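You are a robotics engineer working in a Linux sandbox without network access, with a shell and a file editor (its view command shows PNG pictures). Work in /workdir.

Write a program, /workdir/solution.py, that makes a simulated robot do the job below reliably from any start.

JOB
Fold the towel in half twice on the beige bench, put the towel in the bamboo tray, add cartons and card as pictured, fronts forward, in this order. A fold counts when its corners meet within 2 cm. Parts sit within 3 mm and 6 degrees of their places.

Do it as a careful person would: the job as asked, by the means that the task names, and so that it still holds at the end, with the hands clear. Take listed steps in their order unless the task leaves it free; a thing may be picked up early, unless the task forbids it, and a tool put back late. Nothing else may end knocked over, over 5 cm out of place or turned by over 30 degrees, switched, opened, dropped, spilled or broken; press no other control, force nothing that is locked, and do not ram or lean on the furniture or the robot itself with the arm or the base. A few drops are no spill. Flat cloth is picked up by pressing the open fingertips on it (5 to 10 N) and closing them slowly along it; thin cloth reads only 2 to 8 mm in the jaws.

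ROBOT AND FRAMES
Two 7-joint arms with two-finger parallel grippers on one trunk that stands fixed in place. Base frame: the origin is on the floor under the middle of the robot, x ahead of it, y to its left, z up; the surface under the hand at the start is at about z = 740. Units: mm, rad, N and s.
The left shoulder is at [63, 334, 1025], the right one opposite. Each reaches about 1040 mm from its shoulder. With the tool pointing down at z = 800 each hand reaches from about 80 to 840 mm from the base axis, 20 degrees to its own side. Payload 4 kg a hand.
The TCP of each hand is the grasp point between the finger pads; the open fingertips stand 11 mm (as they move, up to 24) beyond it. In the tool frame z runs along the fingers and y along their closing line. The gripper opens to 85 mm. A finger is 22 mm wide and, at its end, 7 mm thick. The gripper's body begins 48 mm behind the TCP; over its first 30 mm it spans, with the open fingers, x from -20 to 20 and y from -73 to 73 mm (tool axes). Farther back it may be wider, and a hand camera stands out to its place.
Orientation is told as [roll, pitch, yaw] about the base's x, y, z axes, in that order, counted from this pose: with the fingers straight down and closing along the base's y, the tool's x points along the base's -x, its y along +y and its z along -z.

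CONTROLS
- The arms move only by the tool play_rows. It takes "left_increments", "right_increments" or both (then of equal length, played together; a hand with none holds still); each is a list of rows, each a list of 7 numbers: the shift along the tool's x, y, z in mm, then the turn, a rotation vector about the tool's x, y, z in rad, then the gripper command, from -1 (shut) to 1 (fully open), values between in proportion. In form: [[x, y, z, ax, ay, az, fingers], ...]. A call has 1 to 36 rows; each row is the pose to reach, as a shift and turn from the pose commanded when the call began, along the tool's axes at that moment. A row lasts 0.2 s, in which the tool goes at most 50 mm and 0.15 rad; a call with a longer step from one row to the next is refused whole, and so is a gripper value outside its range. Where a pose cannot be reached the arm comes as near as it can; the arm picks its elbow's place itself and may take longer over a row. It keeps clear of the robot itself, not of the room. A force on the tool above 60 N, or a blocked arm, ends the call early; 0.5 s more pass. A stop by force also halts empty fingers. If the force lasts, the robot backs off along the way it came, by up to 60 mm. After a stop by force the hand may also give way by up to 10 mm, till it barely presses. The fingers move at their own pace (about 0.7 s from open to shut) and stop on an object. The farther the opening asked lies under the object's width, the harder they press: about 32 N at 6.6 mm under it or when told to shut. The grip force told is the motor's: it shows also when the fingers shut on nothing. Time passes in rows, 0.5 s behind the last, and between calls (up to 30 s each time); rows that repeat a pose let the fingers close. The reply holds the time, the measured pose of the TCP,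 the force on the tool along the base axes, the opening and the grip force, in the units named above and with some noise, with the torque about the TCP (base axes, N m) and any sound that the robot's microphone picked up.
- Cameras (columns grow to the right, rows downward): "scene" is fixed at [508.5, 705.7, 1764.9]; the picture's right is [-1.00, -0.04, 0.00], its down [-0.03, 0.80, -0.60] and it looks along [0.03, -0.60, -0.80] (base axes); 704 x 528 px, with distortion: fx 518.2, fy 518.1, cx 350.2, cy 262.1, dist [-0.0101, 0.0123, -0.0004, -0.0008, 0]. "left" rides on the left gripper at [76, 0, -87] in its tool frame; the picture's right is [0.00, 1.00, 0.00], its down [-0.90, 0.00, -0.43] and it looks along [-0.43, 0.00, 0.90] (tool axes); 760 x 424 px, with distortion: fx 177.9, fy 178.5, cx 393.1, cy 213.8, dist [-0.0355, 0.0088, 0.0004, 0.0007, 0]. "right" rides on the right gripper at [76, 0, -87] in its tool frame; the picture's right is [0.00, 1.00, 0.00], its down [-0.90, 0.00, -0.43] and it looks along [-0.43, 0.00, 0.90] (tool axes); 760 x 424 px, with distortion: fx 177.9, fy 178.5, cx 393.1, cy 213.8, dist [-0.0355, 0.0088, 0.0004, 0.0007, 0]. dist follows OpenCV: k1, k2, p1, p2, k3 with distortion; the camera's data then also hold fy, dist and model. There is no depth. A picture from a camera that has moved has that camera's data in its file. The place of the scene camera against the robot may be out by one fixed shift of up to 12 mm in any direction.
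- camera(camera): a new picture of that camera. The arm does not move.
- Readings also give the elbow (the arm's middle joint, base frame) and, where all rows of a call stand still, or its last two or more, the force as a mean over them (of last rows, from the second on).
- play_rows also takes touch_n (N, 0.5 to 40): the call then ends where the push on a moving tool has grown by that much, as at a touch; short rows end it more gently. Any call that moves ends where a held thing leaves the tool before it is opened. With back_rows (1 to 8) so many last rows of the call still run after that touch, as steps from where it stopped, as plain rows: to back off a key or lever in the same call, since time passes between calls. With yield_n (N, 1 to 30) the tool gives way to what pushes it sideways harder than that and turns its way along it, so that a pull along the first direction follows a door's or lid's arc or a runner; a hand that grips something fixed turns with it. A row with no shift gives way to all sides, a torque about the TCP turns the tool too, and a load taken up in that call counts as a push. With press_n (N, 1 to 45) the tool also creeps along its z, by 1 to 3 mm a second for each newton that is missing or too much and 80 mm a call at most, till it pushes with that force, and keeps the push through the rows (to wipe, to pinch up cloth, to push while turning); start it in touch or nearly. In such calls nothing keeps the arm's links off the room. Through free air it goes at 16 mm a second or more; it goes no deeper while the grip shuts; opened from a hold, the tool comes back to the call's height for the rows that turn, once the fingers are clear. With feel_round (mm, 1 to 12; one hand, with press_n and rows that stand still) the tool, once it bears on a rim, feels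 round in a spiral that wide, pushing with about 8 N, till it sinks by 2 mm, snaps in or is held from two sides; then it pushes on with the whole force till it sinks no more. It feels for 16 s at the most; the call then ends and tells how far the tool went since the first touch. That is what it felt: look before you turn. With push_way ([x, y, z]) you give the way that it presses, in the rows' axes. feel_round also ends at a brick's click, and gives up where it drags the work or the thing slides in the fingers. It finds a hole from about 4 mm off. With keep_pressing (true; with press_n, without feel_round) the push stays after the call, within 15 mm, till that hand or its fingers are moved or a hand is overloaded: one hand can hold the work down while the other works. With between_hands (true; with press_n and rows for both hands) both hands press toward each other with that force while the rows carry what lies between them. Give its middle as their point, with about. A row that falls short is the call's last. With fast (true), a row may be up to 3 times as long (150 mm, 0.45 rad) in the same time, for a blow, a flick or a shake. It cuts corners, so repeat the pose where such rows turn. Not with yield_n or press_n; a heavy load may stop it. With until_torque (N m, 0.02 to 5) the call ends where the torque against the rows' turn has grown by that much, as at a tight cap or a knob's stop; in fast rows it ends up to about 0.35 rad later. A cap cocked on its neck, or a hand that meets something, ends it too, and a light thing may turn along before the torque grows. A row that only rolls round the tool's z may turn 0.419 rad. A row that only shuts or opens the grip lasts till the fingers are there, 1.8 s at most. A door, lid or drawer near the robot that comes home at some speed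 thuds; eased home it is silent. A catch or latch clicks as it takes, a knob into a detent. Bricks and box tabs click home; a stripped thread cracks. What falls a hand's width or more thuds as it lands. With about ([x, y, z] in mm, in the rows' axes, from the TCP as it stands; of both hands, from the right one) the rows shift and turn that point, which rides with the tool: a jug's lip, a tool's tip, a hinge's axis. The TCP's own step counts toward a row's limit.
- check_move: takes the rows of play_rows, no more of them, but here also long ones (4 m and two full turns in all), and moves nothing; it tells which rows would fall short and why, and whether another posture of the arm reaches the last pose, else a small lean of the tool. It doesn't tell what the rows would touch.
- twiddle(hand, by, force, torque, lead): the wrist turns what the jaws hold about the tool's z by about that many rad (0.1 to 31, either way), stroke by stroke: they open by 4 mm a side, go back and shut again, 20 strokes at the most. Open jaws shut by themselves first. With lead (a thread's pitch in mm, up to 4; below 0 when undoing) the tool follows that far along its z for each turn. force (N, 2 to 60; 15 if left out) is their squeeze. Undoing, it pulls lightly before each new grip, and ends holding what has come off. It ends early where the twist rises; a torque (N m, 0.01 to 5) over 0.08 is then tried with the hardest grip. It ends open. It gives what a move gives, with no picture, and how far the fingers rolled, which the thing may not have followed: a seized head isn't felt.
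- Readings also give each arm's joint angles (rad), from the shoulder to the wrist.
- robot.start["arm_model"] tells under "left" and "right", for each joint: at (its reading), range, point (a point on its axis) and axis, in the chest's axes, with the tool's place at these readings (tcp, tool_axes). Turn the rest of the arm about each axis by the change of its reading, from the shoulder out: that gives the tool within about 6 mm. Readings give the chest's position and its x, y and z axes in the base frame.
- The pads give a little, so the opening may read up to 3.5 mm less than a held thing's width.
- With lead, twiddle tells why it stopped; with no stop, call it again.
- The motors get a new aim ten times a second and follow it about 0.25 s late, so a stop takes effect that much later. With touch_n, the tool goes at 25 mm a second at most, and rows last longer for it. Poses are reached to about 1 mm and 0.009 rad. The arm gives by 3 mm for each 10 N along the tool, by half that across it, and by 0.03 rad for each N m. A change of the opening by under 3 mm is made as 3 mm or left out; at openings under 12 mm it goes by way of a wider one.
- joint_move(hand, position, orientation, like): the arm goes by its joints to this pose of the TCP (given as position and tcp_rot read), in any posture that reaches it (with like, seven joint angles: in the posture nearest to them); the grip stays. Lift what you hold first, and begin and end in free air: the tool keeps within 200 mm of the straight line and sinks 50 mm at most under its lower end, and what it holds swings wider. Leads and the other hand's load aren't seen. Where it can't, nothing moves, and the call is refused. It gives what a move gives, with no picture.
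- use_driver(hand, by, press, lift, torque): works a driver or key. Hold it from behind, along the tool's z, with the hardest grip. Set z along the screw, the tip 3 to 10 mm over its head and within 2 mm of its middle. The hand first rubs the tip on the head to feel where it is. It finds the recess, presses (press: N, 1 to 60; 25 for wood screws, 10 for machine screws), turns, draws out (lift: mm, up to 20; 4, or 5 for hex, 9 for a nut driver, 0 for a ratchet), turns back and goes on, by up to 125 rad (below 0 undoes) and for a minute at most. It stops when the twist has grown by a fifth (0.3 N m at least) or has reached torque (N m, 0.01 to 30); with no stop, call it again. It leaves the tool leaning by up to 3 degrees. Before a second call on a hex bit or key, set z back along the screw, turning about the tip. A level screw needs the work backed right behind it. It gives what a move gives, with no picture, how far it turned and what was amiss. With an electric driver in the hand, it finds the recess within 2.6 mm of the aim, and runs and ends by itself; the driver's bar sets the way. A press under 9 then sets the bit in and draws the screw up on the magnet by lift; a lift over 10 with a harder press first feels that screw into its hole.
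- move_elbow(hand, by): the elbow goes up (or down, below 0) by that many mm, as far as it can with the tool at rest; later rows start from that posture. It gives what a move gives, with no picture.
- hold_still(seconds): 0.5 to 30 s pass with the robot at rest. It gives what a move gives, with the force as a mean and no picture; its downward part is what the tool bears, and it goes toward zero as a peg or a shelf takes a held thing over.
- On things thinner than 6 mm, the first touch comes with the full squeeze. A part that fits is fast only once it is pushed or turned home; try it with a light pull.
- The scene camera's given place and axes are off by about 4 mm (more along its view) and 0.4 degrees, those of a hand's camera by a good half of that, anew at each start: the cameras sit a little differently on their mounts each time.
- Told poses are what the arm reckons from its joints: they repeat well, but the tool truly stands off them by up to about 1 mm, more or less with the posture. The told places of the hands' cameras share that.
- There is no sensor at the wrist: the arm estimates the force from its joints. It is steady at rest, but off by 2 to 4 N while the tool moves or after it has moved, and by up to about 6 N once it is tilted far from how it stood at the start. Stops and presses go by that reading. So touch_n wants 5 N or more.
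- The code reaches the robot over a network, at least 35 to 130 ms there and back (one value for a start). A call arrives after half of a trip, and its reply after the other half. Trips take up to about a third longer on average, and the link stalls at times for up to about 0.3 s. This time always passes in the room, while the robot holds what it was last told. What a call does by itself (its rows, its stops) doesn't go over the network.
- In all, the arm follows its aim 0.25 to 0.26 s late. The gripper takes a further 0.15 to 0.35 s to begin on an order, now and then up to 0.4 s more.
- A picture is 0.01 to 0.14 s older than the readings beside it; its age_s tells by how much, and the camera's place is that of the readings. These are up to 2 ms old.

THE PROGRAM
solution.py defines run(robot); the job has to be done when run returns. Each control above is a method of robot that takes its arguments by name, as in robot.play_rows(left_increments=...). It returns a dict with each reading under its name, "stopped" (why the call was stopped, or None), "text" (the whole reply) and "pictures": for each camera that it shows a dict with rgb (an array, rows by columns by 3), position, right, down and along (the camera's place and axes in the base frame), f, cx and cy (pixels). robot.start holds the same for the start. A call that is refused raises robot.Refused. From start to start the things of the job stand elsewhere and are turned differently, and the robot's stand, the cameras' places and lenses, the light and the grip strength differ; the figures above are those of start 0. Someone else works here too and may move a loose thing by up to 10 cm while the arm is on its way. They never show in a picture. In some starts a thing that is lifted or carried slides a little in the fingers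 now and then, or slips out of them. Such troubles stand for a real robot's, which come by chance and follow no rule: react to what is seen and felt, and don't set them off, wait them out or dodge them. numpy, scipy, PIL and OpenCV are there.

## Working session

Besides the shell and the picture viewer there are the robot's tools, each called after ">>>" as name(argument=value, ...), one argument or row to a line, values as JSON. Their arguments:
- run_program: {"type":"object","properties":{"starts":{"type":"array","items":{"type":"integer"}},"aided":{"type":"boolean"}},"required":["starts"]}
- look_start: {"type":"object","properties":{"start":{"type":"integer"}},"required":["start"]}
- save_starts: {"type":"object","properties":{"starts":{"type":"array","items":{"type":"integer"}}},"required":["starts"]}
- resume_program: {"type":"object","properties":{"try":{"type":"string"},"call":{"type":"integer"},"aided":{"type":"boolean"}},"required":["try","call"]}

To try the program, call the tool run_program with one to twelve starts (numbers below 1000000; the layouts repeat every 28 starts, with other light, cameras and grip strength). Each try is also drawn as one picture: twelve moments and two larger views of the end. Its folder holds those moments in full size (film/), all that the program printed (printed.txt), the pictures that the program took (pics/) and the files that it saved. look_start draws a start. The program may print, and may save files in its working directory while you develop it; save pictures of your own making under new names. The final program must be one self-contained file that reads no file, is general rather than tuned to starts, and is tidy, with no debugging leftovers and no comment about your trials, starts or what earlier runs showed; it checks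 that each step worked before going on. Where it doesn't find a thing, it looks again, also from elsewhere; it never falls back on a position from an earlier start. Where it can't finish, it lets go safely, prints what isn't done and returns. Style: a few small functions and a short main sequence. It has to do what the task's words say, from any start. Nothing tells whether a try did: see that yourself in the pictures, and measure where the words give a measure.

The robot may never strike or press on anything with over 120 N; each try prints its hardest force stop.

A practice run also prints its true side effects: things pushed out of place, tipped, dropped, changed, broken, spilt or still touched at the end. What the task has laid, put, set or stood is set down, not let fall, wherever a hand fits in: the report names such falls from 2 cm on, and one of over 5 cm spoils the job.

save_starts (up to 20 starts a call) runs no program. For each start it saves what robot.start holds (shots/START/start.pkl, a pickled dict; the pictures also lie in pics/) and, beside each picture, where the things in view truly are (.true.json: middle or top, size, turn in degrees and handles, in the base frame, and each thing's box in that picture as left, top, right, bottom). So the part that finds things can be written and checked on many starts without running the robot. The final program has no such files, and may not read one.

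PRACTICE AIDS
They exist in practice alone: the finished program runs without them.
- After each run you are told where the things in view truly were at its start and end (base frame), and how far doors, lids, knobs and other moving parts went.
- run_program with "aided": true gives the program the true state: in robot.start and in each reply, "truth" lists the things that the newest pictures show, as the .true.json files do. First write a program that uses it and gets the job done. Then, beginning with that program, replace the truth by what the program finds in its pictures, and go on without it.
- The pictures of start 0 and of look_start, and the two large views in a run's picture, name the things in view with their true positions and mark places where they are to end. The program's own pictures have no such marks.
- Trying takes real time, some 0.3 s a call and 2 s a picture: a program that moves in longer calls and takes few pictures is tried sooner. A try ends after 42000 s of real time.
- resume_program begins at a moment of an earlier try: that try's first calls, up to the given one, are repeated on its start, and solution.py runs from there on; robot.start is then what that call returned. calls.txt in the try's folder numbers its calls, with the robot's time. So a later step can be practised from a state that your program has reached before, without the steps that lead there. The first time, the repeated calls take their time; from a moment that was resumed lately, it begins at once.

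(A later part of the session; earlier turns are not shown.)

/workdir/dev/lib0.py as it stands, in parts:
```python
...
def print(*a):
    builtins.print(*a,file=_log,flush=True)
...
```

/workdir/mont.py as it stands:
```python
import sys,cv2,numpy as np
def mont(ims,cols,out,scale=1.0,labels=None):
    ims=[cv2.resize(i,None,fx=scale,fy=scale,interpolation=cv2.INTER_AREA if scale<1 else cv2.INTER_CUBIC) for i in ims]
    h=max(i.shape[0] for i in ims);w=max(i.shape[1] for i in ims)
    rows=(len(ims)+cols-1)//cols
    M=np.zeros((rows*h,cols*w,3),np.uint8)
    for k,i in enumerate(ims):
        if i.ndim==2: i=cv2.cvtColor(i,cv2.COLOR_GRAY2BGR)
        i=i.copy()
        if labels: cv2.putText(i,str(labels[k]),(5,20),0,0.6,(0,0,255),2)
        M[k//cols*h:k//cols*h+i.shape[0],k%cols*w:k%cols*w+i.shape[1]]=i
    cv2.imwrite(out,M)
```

View /workdir/v/m.png

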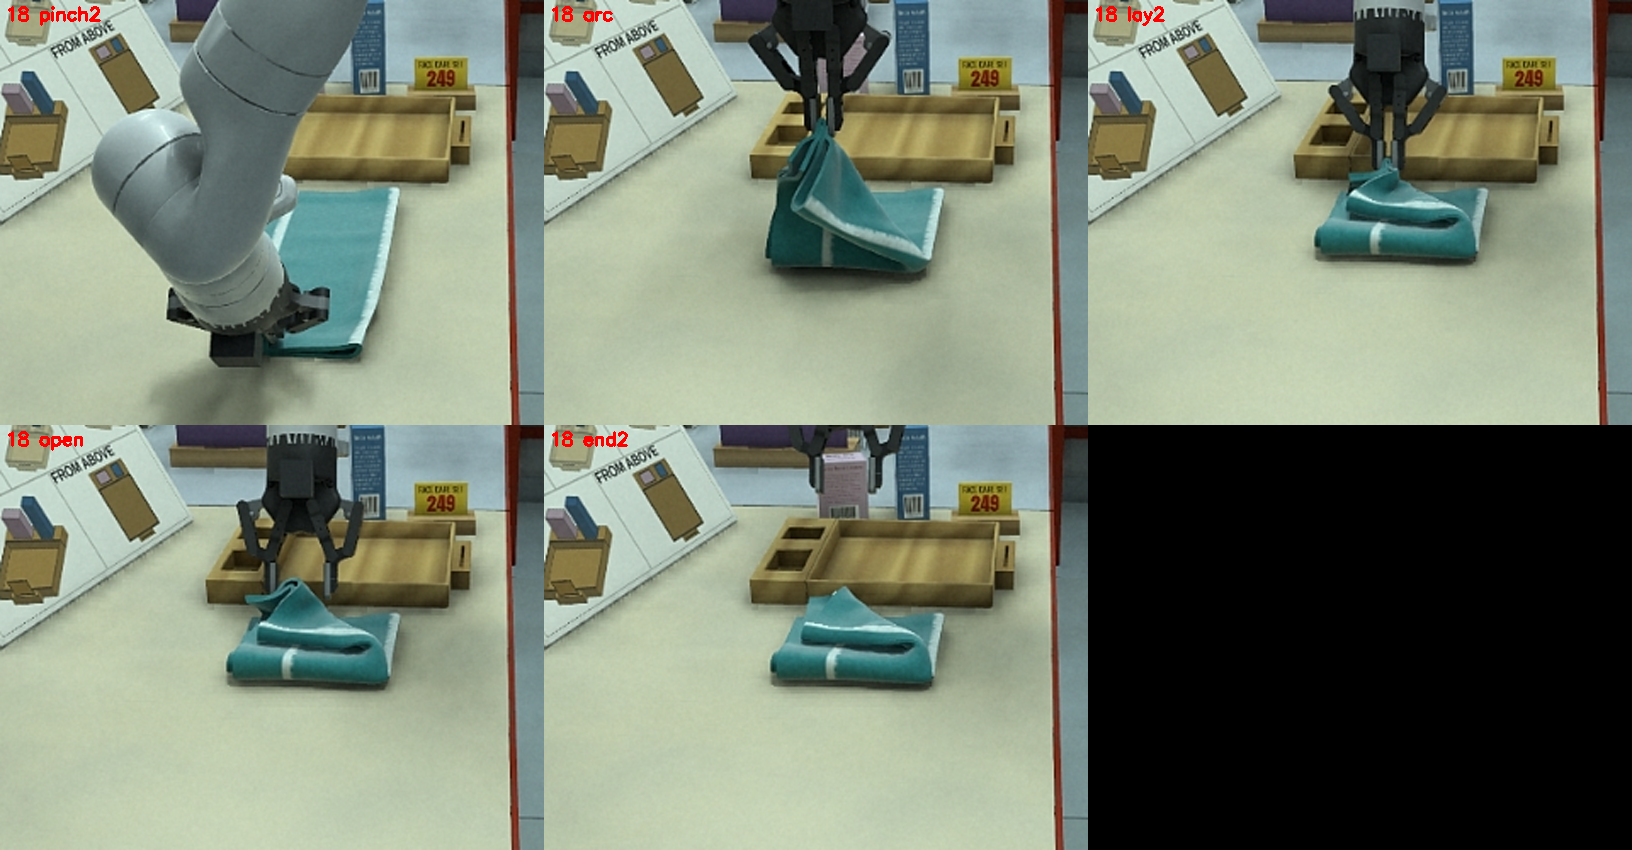

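View /workdir/v/m2.png

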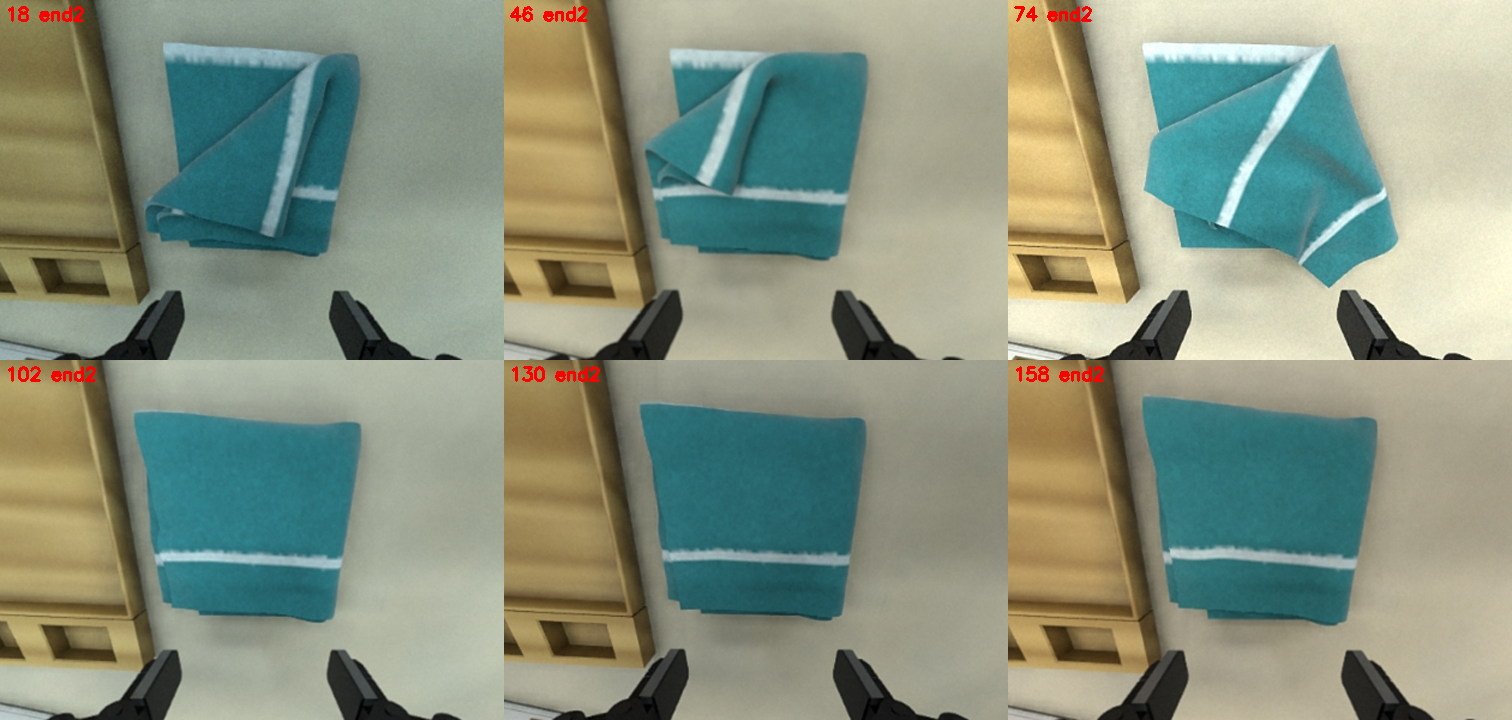

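```bash
cd /workdir && ls && cat dev/lib0.py && echo ------- && cat dev/e6.py && cat logs.sh ms.py show.py
```

```text
dev
logs.sh
mont.py
ms.py
pics
runs
shots
show.py
solution.py
start0
v
import numpy as np, cv2, pickle, json, time
from scipy.spatial.transform import Rotation as Rot
np.set_printoptions(precision=2, suppress=True, linewidth=200)
DOWN = np.diag([-1.0, 1.0, -1.0])
def rpy(r, p, y): return Rot.from_euler('xyz', [r, p, y]).as_matrix() @ DOWN
def ori(yaw=0.0, pitch=0.0, roll=0.0): return rpy(np.radians(roll), np.radians(pitch), np.radians(yaw))
class Bot:
    def __init__(s, robot):
        s.r = robot; s.last = robot.start; s.cmd = {}; s.g = {}; s.shots = []
        for h in ('left', 'right'):
            s.sync(h); s.g[h] = min(85., s.last[h + '_gripper_width'])
    def meas(s, h): return np.array(s.last[h + '_position']), rpy(*s.last[h + '_tcp_rot'])
    def sync(s, h): s.cmd[h] = s.meas(h)
    def show(s, tag='', hands=('left','right')):
        L = s.last
        for h in hands:
            print(f"[{L['clock']:.1f}] {tag} {h[0]} p={np.array(L[h+'_position'])} cmd={s.cmd[h][0]} r={np.degrees(L[h+'_tcp_rot'])} F={L[h+'_ft_force']} w={L[h+'_gripper_width']} ff={L[h+'_finger_force']} stop={L['stopped']}")
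    def play(s, paths, **kw):
        n = max(len(v) for v in paths.values())
        paths = {h: v + [v[-1]] * (n - len(v)) for h, v in paths.items()}
        for a in range(0, n, 36):
            args = {}
            for h, v in paths.items():
                p0, R0 = s.cmd[h]
                args[h + '_increments'] = [[*map(float, R0.T @ (p - p0)), *map(float, Rot.from_matrix(R0.T @ R).as_rotvec()), float(np.clip(g / 42.5 - 1, -1, 1))] for p, R, g in v[a:a + 36]]
            s.last = s.r.play_rows(**args, **kw)
            extra=[l for l in s.last['text'].split('\n') if not l.startswith(('left_','right_','chest','clock')) and 'joints allow' not in l]
            if extra: print('NOTE',extra)
            for h, v in paths.items():
                p, R, g = v[a:a + 36][-1]
                s.cmd[h] = (p, R); s.g[h] = g
            if s.last['stopped'] or 'press_n' in kw:
                for h in paths: s.sync(h)
                if s.last['stopped']: break
        return s.last
    def line(s, h, p=None, R=None, g=None, step=45., turn=0.14, n=None, frm=None):
        p0, R0, g0 = frm or (*s.cmd[h], s.g[h])
        p = p0 if p is None else np.array(p, float); R = R0 if R is None else R; g = g0 if g is None else g
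        v = Rot.from_matrix(R0.T @ R).as_rotvec()
        n = n or max(1, int(np.ceil(max(np.linalg.norm(p - p0) / step, np.linalg.norm(v) / turn))))
        return [(p0 + (p - p0) * t, R0 @ Rot.from_rotvec(v * t).as_matrix(), g) for t in np.arange(1, n + 1) / n]
    def go(s, h, p=None, R=None, g=None, step=45., hold=0, **kw):
        path = s.line(h, p, R, g, step)
        return s.play({h: path + [path[-1]] * hold}, **kw)
    def pic(s, cam, tag=''):
        r = s.r.camera(camera=cam); s.last = {**s.last, **r}
        s.shots.append(dict(tag=tag, cam=cam, pic=r['pictures'][cam], truth=r.get('truth'), rd={k: v for k, v in s.last.items() if k not in ('pictures', 'truth', 'text')}))
        return r
    def save(s): pickle.dump(s.shots, open('shots.pkl', 'wb'))
def thing(r, name, key='centre'):
    T = r['truth']
    if isinstance(T, dict): T = T['things']
    for t in T:
        if t['name'] == name and key in t: return t
import os
def variant(n):
    for k in range(n):
        try:
            os.close(os.open('/tmp/variant_%d' % k, os.O_CREAT | os.O_EXCL)); return k
        except FileExistsError: pass
    return 0
def at(p, z): return np.array([p[0], p[1], z], float)
def corners(r): return np.array(thing(r, 'towel')['own_corners'])
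def turn(axis, deg, R): return Rot.from_rotvec(np.array(axis) * np.radians(deg)).as_matrix() @ R
H = ('left', 'right')
def pinch(b,P,R,W,z,F=7,shift=None):
    b.play({h:b.line(h,at(P[h],z),R[h],W) for h in P}); 
    b.play({h:b.line(h,n=6) for h in P},press_n=F); b.show('press',P)
    n=int(W/5)
    gs=list(np.linspace(W,0,n+1)[1:])+[0,0]
    b.play({h:[(b.cmd[h][0]+(shift[h]*(W-max(g,4))/2 if shift else 0),b.cmd[h][1],g) for g in gs] for h in P},press_n=F); b.show('close',P)
def frame(S):
    C = np.array(thing(S,'towel')['corners']); c = C.mean(0)
    NL,NR,FR,FL = [C[np.argmax((C-c)[:,:2]@d)] for d in ([-1,1],[-1,-1],[1,-1],[1,1])]
    u = (FL+FR-NL-NR); u[2]=0; u/=np.linalg.norm(u); v=np.array([-u[1],u[0],0]); yaw=np.degrees(np.arctan2(u[1],u[0]))
    return NL,NR,FR,FL,c,u,v,yaw
def via(b,h,pts,step=15):
    out=[]; frm=(*b.cmd[h],b.g[h])
    for p,R in pts:
        out+=b.line(h,p,R,step=step,frm=frm); frm=out[-1]
    return out
def pinch(b,P,R,W,z,F=7,shift=None,dg=6):
    b.play({h:b.line(h,at(P[h],z),R[h],W) for h in P}); 
    b.play({h:b.line(h,n=5) for h in P},press_n=F); b.show('press',P)
    gs=list(np.linspace(W,14,int(np.ceil((W-14)/dg))+1)[1:])+[0,0]
    b.play({h:[(b.cmd[h][0]+(shift[h]*(W-max(g,4))/2 if shift else 0),b.cmd[h][1],g) for g in gs] for h in P},press_n=F); b.show('close',P)
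def rep(b,tag,cam='scene'):
    b.pic(cam,tag); T=thing(b.last,'towel')
    if T: print(tag,np.array(T['own_corners'],int).tolist(),'top',T['top_z'],'out',np.array(T['corners'],int).tolist())
def show(s, tag='', hands=('left','right')):
    L = s.last
    print(f"[{L['clock']:.1f}] {tag}", ' | '.join(f"{h[0]} p={np.round(L[h+'_position'],1).tolist()} e={np.round(np.array(L[h+'_position'])-s.cmd[h][0]).astype(int).tolist()} F={L[h+'_ft_force']} w={L[h+'_gripper_width']} ff={L[h+'_finger_force']}" for h in hands).replace(', ',','), L['stopped'] or '')
Bot.show=show
import builtins
_log=open('log.txt','w')
def print(*a):
    builtins.print(*a,file=_log,flush=True)
def fold1(b,s0=175):
    NL,NR,FR,FL,c,u,v,yaw=frame(b.r.start)
    W=32
    P={'left':(NL+FL)/2-v*30+u*2,'right':(NR+FR)/2+v*30+u*2}
    R={'left':ori(yaw+90),'right':ori(yaw-90)}
    b.play({h:b.line(h,at(P[h],900),R[h],W) for h in H})
    pinch(b,P,R,W,770,dg=9)
    b.play({h:via(b,h,[(at(P[h],930),R[h]),(at(P[h]+u*s0,918),turn(v,-18,R[h]))],35)+via2([(at(P[h]+u*s0,918),turn(v,-18,R[h]))]+[(at(P[h]+u*(s0-s),z),turn(v,-t,R[h])) for s,z,t in [(70,896,10),(110,875,10),(225,778,10)]],0,18) for h in H})
    P={h:b.cmd[h][0].copy() for h in H}
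    b.play({h:b.line(h,g=30,n=1) for h in H})
    b.play({h:via(b,h,[(at(P[h],800),R[h]),(at(P[h]+u*25,800),R[h]),(at(P[h]+u*25,778),R[h]),(at(P[h]-u*5,773),R[h]),(at(P[h]-u*25,771),R[h]),(at(P[h]-u*25,790),R[h])],14) for h in H}); b.show('brush')
    b.play({h:b.line(h,at(b.cmd[h][0],900),step=40) for h in H}); rep(b,'fold1')
def via2(pts,g,step):
    out=[]; frm=(*pts[0],g)
    for p,R in pts[1:]:
        out+=Bot.line(None,None,p,R,step=step,frm=frm); frm=out[-1]
    return out
def look_at(eye,target,roll_dir=(0,0,1)):
    # tool pose whose camera is at eye and looks at target; camera on the upper side
    a=np.array(target,float)-eye; a/=np.linalg.norm(a)
    up=np.array(roll_dir,float); up-=a*(up@a); up/=np.linalg.norm(up)
    z=0.903*a+0.43*(-up)*-1*-1; x=-0.43*a+0.903*up*-1*-1
    z=0.903*a+0.43*up; x=-0.43*a+0.903*up
    x/=np.linalg.norm(x); z-=x*(z@x); z/=np.linalg.norm(z)
    R=np.column_stack([x,np.cross(z,x),z])
    return eye-R@[76,0,-87],R
-------
def run(robot):
    t00=time.time()
    b = Bot(robot); S = robot.start; V=variant(8); 
    if abs(S['pictures']['scene']['position'][1]-pickle.load(open('/workdir/shots/18/start.pkl','rb'))['pictures']['scene']['position'][1])<1: print('this is 18')
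    print('variant',V,time.ctime())
    fold1(b)
    NL,NR,FR,FL,c,u,v,yaw=frame(b.last)
    O=corners(b.last); far=[O[np.argsort(O[:,1])[k]].mean(0) for k in ([2,3],[0,1])]
    NL,NR,FL,FR=[at(p,743) for p in (NL,NR,far[0],far[1])]
    h='left'
    W,F,al,be,off=[(40,8,45,35,0),(40,8,50,20,0),(40,8,55,0,0),(32,8,35,20,0),(40,8,45,25,25),(50,8,45,25,0)][V]
    R0=ori(yaw+90)
    def tcp(pc,R): return pc-R@[-11 if al else 0,0,23.5]
    e0=(NL+FL)/2+u*off; e1=(NR+FR)/2+u*off; L=np.linalg.norm(e1-e0)
    pc=at(e0-v*12,746); R=turn(u,-al,R0)
    b.play({'right':b.line('right',[330,-520,1000],ori(-90,0),85),h:b.line(h,tcp(at(pc,880),R),R,W)}); b.pic('left','fold1')
    b.go(h,tcp(at(pc,752),R)); pw=[float(a) for a in R.T@[0,0,-1]]
    b.play({h:b.line(h,n=6)},press_n=F,push_way=pw); b.show('press',[h])
    gs=list(np.linspace(W,14,int(np.ceil((W-14)/9))+1)[1:])+[0,0]
    b.play({h:[(*b.cmd[h],g) for g in gs]},press_n=F,push_way=pw); b.show('close',[h]); rep(b,'pinch2'); 
    Lp=L-24
    def arc(t):
        R=turn(u,-al+(al+be)*min(1,t/2.2),R0)
        return tcp(at(pc-v*Lp/2*(1-np.cos(t)),748+(Lp/2-15)*np.sin(t)),R),R,0
    b.play({h:[arc(t) for t in np.linspace(0.1,1.57,12)]}); rep(b,'arc')
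    R=turn(u,be,R0); end=tcp(at(e1+v*(12+15),785),R)
    path=[arc(t) for t in np.linspace(1.7,2.5,7)]
    b.play({h:path+b.line(h,end,R,step=15,frm=path[-1])}); b.show('lay',[h]); rep(b,'lay2'); b.pic('left','lay2')
    b.play({h:b.line(h,g=50,n=1)}); rep(b,'open')
    b.go(h,b.cmd[h][0]+[0,0,100]-v*50,step=30)
    rep(b,'end2'); T=thing(b.last,'towel'); c=np.array(T['centre'])
    b.go(h,at(c+u*60,870),ori(yaw),85)
    b.pic('left','end2')
    b.save(); print(time.time()-t00)
#!/bin/bash
# logs of the last run_program call; optional grep pattern
n=${2:-$(ls -d runs/* | tail -1 | sed 's/runs\/\([0-9]*\)_.*/\1/')}
for d in $(grep -H '^variant' runs/${n}_*/log.txt | sort -t' ' -k2n | cut -d: -f1); do echo "== $d"; grep -E "${1:-.}" $d; done
import sys,pickle,glob
from mont import *
# ms.py runno "starts" cam tags scale [x0 y0 x1 y1]
n=int(sys.argv[1]); cam=sys.argv[3]; tags=sys.argv[4].split(','); sc=float(sys.argv[5]); crop=(slice(None),slice(None))
if len(sys.argv)>9: x0,y0,x1,y1=map(int,sys.argv[6:10]); crop=(slice(y0,y1),slice(x0,x1))
ims=[];lab=[]
for s in sys.argv[2].split(','):
    S=pickle.load(open(glob.glob('runs/%03d_*start%s'%(n,s))[0]+'/shots.pkl','rb'))
    for t in tags:
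        k=[x for x in S if x['tag']==t and x['cam'] in cam.split(',')]
        ims.append(k[-1]['pic']['rgb'][crop][...,::-1] if k else np.zeros((10,10,3),np.uint8)); lab.append(s+' '+t)
mont(ims,int(sys.argv[10]) if len(sys.argv)>10 else len(tags),'v/m.png',sc,lab)
import sys,pickle,glob
from mont import *
# usage: show.py run cam cols scale [x0 y0 x1 y1] [tagfilter]
run=sys.argv[1]
if run=='last': run=sorted(glob.glob('runs/*'))[-1]
elif not run.startswith('runs'): run=glob.glob('runs/%03d_*'%int(run))[0]
S=pickle.load(open(run+'/shots.pkl','rb'))
cam=sys.argv[2]; cols=int(sys.argv[3]); sc=float(sys.argv[4])
S=[s for s in S if s['cam'] in cam.split(',')]
a=sys.argv[5:]
crop=(slice(None),slice(None))
if len(a)>=4: x0,y0,x1,y1=map(int,a[:4]); crop=(slice(y0,y1),slice(x0,x1)); a=a[4:]
if a: S=[s for s in S if any(s['tag'].startswith(t) for t in a)]
mont([s['pic']['rgb'][crop][...,::-1] for s in S],cols,'v/%s.png'%cam.split(',')[0],sc,[s['tag'] for s in S])
```

View /workdir/start0/pics/000_scene.png

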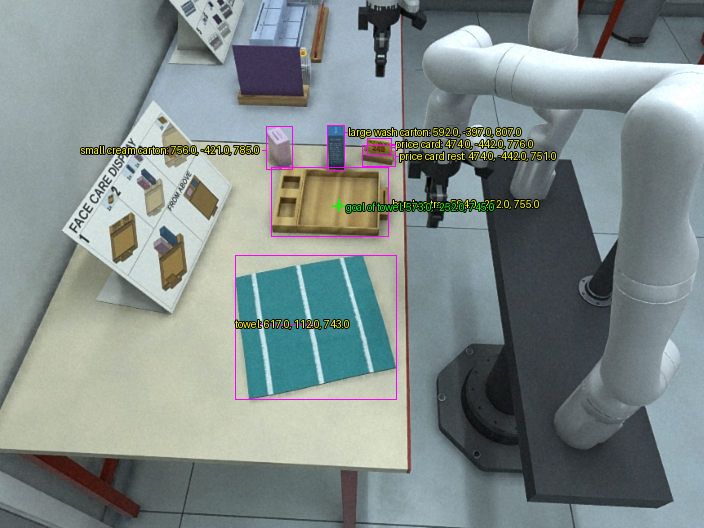

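```bash
cd /workdir && ls shots/0 shots/0/pics runs | head -80; python3 -c "
import json
T=json.load(open('shots/0/pics/000_scene.true.json')) if __import__('os').path.exists('shots/0/pics/000_scene.true.json') else None
print(json.dumps(T)[:5000])
"; python3 - <<'E'
import pickle,glob
S=pickle.load(open(glob.glob('/workdir/runs/004_*')[0]+'/shots.pkl','rb'))
for s in S: print(s['tag'],s['cam'],s['pic']['position'],list(s['pic'].keys()))
E
```

```text
runs:
003_start13
004_start13
005_start18
006_start18
007_start18
008_start102
008_start18
008_start46
008_start74
009_start102
009_start130
009_start158
009_start18
009_start186
009_start214
009_start46
009_start74
010_start102
010_start130
010_start158
010_start18
010_start46
010_start74

shots/0:
pics
start.pkl

shots/0/pics:
000_left.json
000_left.png
000_left.true.json
000_right.json
000_right.png
000_right.true.json
000_scene.json
000_scene.png
000_scene.true.json
{"time_s": 0.0, "things": [{"name": "towel", "centre": [617.0, 112.0, 743.0], "corners": [[423.0, 222.0, 745.0], [506.0, -81.0, 743.0], [812.0, 5.0, 743.0], [728.0, 306.0, 743.0]], "top_z": 747.0, "own_corners": [[423.0, 222.0, 745.0], [506.0, -81.0, 743.0], [812.0, 5.0, 743.0], [728.0, 306.0, 743.0]], "lies_open": 1.0, "box": [235, 255, 396, 399]}, {"name": "beige bench", "top": [815.0, -30.0, 740.0], "size": [900.0, 820.0], "yaw": -90.0}, {"name": "bamboo tray", "top": [573.0, -252.0, 745.0], "size": [200.0, 200.0], "yaw": -90.0}, {"name": "price card", "centre": [474.0, -442.0, 776.0], "size": [70.0, 3.0, 62.0], "yaw": 169.0, "tilt": 0, "foot_top_z": [745.0, 807.0], "box": [367, 138, 391, 155]}, {"name": "small cream carton", "centre": [756.0, -421.0, 785.0], "size": [66.0, 40.0, 90.0], "yaw": 124.0, "tilt": 0, "foot_top_z": [740.0, 830.0], "box": [266,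 126, 292, 169]}, {"name": "large wash carton", "centre": [592.0, -397.0, 807.0], "size": [44.0, 44.0, 135.0], "yaw": -86.0, "tilt": 0, "foot_top_z": [740.0, 875.0], "box": [327, 125, 344, 170]}, {"name": "price card rest", "centre": [474.0, -442.0, 751.0], "size": [90.0, 40.0, 22.0], "yaw": 169.0, "tilt": 0, "foot_top_z": [740.0, 762.0], "box": [362, 145, 395, 166]}, {"name": "bamboo tray", "centre": [594.0, -252.0, 755.0], "size": [212.0, 297.0, 30.0], "yaw": -90.0, "tilt": 0, "foot_top_z": [740.0, 770.0], "box": [271, 167, 388, 236]}]}
trayhi right [ 427.5 -152.  1086.1] ['position', 'right', 'down', 'along', 'f', 'cx', 'cy', 'fy', 'dist', 'model', 'age_s', 'rgb']
tray right [ 461.3 -152.  1006.8] ['position', 'right', 'down', 'along', 'f', 'cx', 'cy', 'fy', 'dist', 'model', 'age_s', 'rgb']
pock right [ 517.5 -152.6  896.9] ['position', 'right', 'down', 'along', 'f', 'cx', 'cy', 'fy', 'dist', 'model', 'age_s', 'rgb']
slot right [ 286.9 -152.7  896.4] ['position', 'right', 'down', 'along', 'f', 'cx', 'cy', 'fy', 'dist', 'model', 'age_s', 'rgb']
slot2 right [ 227.2 -152.6  896.4] ['position', 'right', 'down', 'along', 'f', 'cx', 'cy', 'fy', 'dist', 'model', 'age_s', 'rgb']
board right [508.8 -52.3 917.8] ['position', 'right', 'down', 'along', 'f', 'cx', 'cy', 'fy', 'dist', 'model', 'age_s', 'rgb']
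up right [ 466.8 -152.7 1037. ] ['position', 'right', 'down', 'along', 'f', 'cx', 'cy', 'fy', 'dist', 'model', 'age_s', 'rgb']
small cream cartona right [ 632.  -310.5 1015.9] ['position', 'right', 'down', 'along', 'f', 'cx', 'cy', 'fy', 'dist', 'model', 'age_s', 'rgb']
small cream cartonb right [ 555.9 -309.8  986.4] ['position', 'right', 'down', 'along', 'f', 'cx', 'cy', 'fy', 'dist', 'model', 'age_s', 'rgb']
large wash cartona right [ 455.9 -331.5 1016.2] ['position', 'right', 'down', 'along', 'f', 'cx', 'cy', 'fy', 'dist', 'model', 'age_s', 'rgb']
large wash cartonb right [ 379.6 -330.8  991.3] ['position', 'right', 'down', 'along', 'f', 'cx', 'cy', 'fy', 'dist', 'model', 'age_s', 'rgb']
price carda right [ 342.9 -313.1 1015.5] ['position', 'right', 'down', 'along', 'f', 'cx', 'cy', 'fy', 'dist', 'model', 'age_s', 'rgb']
price cardb right [ 267.2 -312.9  986.4] ['position', 'right', 'down', 'along', 'f', 'cx', 'cy', 'fy', 'dist', 'model', 'age_s', 'rgb']
```

```bash
cd /workdir && cat mont.py; python3 show.py 4 right 2 1.3 100 0 660 330 board,tray,pock,slot; python3 - <<'E'
import pickle,glob,cv2
S=pickle.load(open(glob.glob('/workdir/runs/004_*')[0]+'/shots.pkl','rb'))
for s in S:
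    if s['tag']=='board':
        im=s['pic']['rgb'][...,::-1]
        cv2.imwrite('/workdir/v/board.png',cv2.resize(im[:300,150:650],None,fx=2.6,fy=2.6,interpolation=cv2.INTER_CUBIC))
print(S[0]['truth'])
E
```

```text
import sys,cv2,numpy as np
def mont(ims,cols,out,scale=1.0,labels=None):
    ims=[cv2.resize(i,None,fx=scale,fy=scale,interpolation=cv2.INTER_AREA if scale<1 else cv2.INTER_CUBIC) for i in ims]
    h=max(i.shape[0] for i in ims);w=max(i.shape[1] for i in ims)
    rows=(len(ims)+cols-1)//cols
    M=np.zeros((rows*h,cols*w,3),np.uint8)
    for k,i in enumerate(ims):
        if i.ndim==2: i=cv2.cvtColor(i,cv2.COLOR_GRAY2BGR)
        i=i.copy()
        if labels: cv2.putText(i,str(labels[k]),(5,20),0,0.6,(0,0,255),2)
        M[k//cols*h:k//cols*h+i.shape[0],k%cols*w:k%cols*w+i.shape[1]]=i
    cv2.imwrite(out,M)
[{'name': 'towel', 'centre': [494.0, 181.0, 743.0], 'corners': [[321.0, 41.0, 743.0], [638.0, 10.0, 743.0], [668.0, 322.0, 743.0], [353.0, 353.0, 745.0]], 'top_z': 747.0, 'own_corners': [[353.0, 353.0, 745.0], [321.0, 41.0, 743.0], [638.0, 10.0, 743.0], [668.0, 322.0, 743.0]], 'lies_open': 1.0}, {'name': 'beige bench', 'top': [665.0, 70.0, 740.0], 'size': [900.0, 820.0], 'yaw': -90.0}, {'name': 'bamboo tray', 'top': [423.0, -152.0, 745.0], 'size': [200.0, 200.0], 'yaw': -90.0}, {'name': 'price card', 'centre': [344.0, -312.0, 776.0], 'size': [70.0, 3.0, 62.0], 'yaw': -177.0, 'tilt': 0, 'foot_top_z': [745.0, 807.0]}, {'name': 'small cream carton', 'centre': [633.0, -309.0, 785.0], 'size': [66.0, 40.0, 90.0], 'yaw': -91.0, 'tilt': 0, 'foot_top_z': [740.0, 830.0]}, {'name': 'large wash carton', 'centre': [457.0, -330.0, 807.0], 'size': [44.0, 44.0, 135.0], 'yaw': 172.0, 'tilt': 0, 'foot_top_z': [740.0, 875.0]}, {'name': 'bamboo tray', 'centre': [444.0, -152.0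, 755.0], 'size': [212.0, 297.0, 30.0], 'yaw': -90.0, 'tilt': 0, 'foot_top_z': [740.0, 770.0]}, {'name': 'price card rest', 'centre': [344.0, -312.0, 751.0], 'size': [90.0, 40.0, 22.0], 'yaw': -177.0, 'tilt': 0, 'foot_top_z': [740.0, 762.0]}, {'name': 'leaflet', 'centre': [884.0, -123.0, 873.0], 'size': [420.0, 193.0, 265.0], 'yaw': -95.0, 'tilt': 0, 'foot_top_z': [740.0, 1005.0]}]Traceback (most recent call last):
  File "/workdir/show.py", line 14, in <module>
    mont([s['pic']['rgb'][crop][...,::-1] for s in S],cols,'v/%s.png'%cam.split(',')[0],sc,[s['tag'] for s in S])
    ~~~~^^^^^^^^^^^^^^^^^^^^^^^^^^^^^^^^^^^^^^^^^^^^^^^^^^^^^^^^^^^^^^^^^^^^^^^^^^^^^^^^^^^^^^^^^^^^^^^^^^^^^^^^^
  File "/workdir/mont.py", line 4, in mont
    h=max(i.shape[0] for i in ims);w=max(i.shape[1] for i in ims)
ValueError: max() iterable argument is empty
```

View /workdir/v/right.png

```text
The path /workdir/v/right.png does not exist. Please provide a valid path.
```

View /workdir/v/board.png

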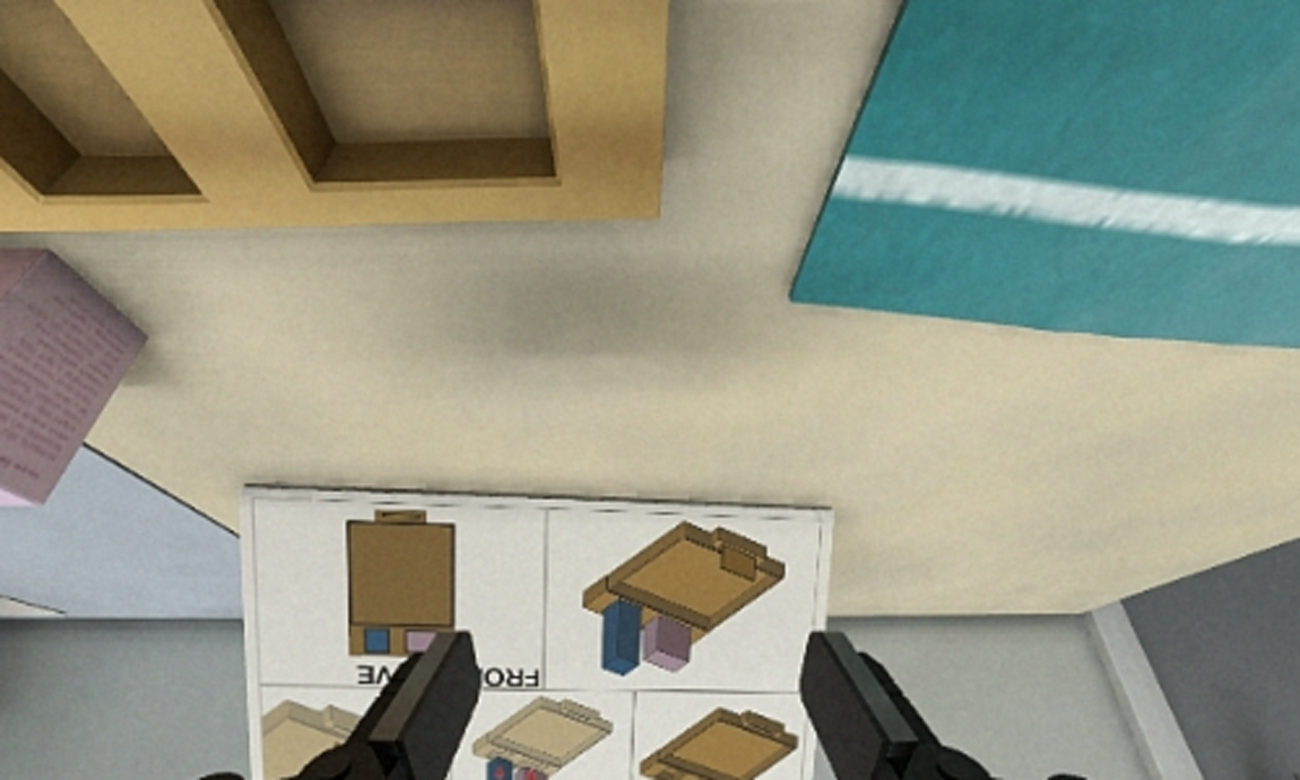

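```bash
cd /workdir && python3 show.py runs/004_start13 right 2 1.3 100 0 660 330 trayhi tray pock slot
```

```text
(no output)
```

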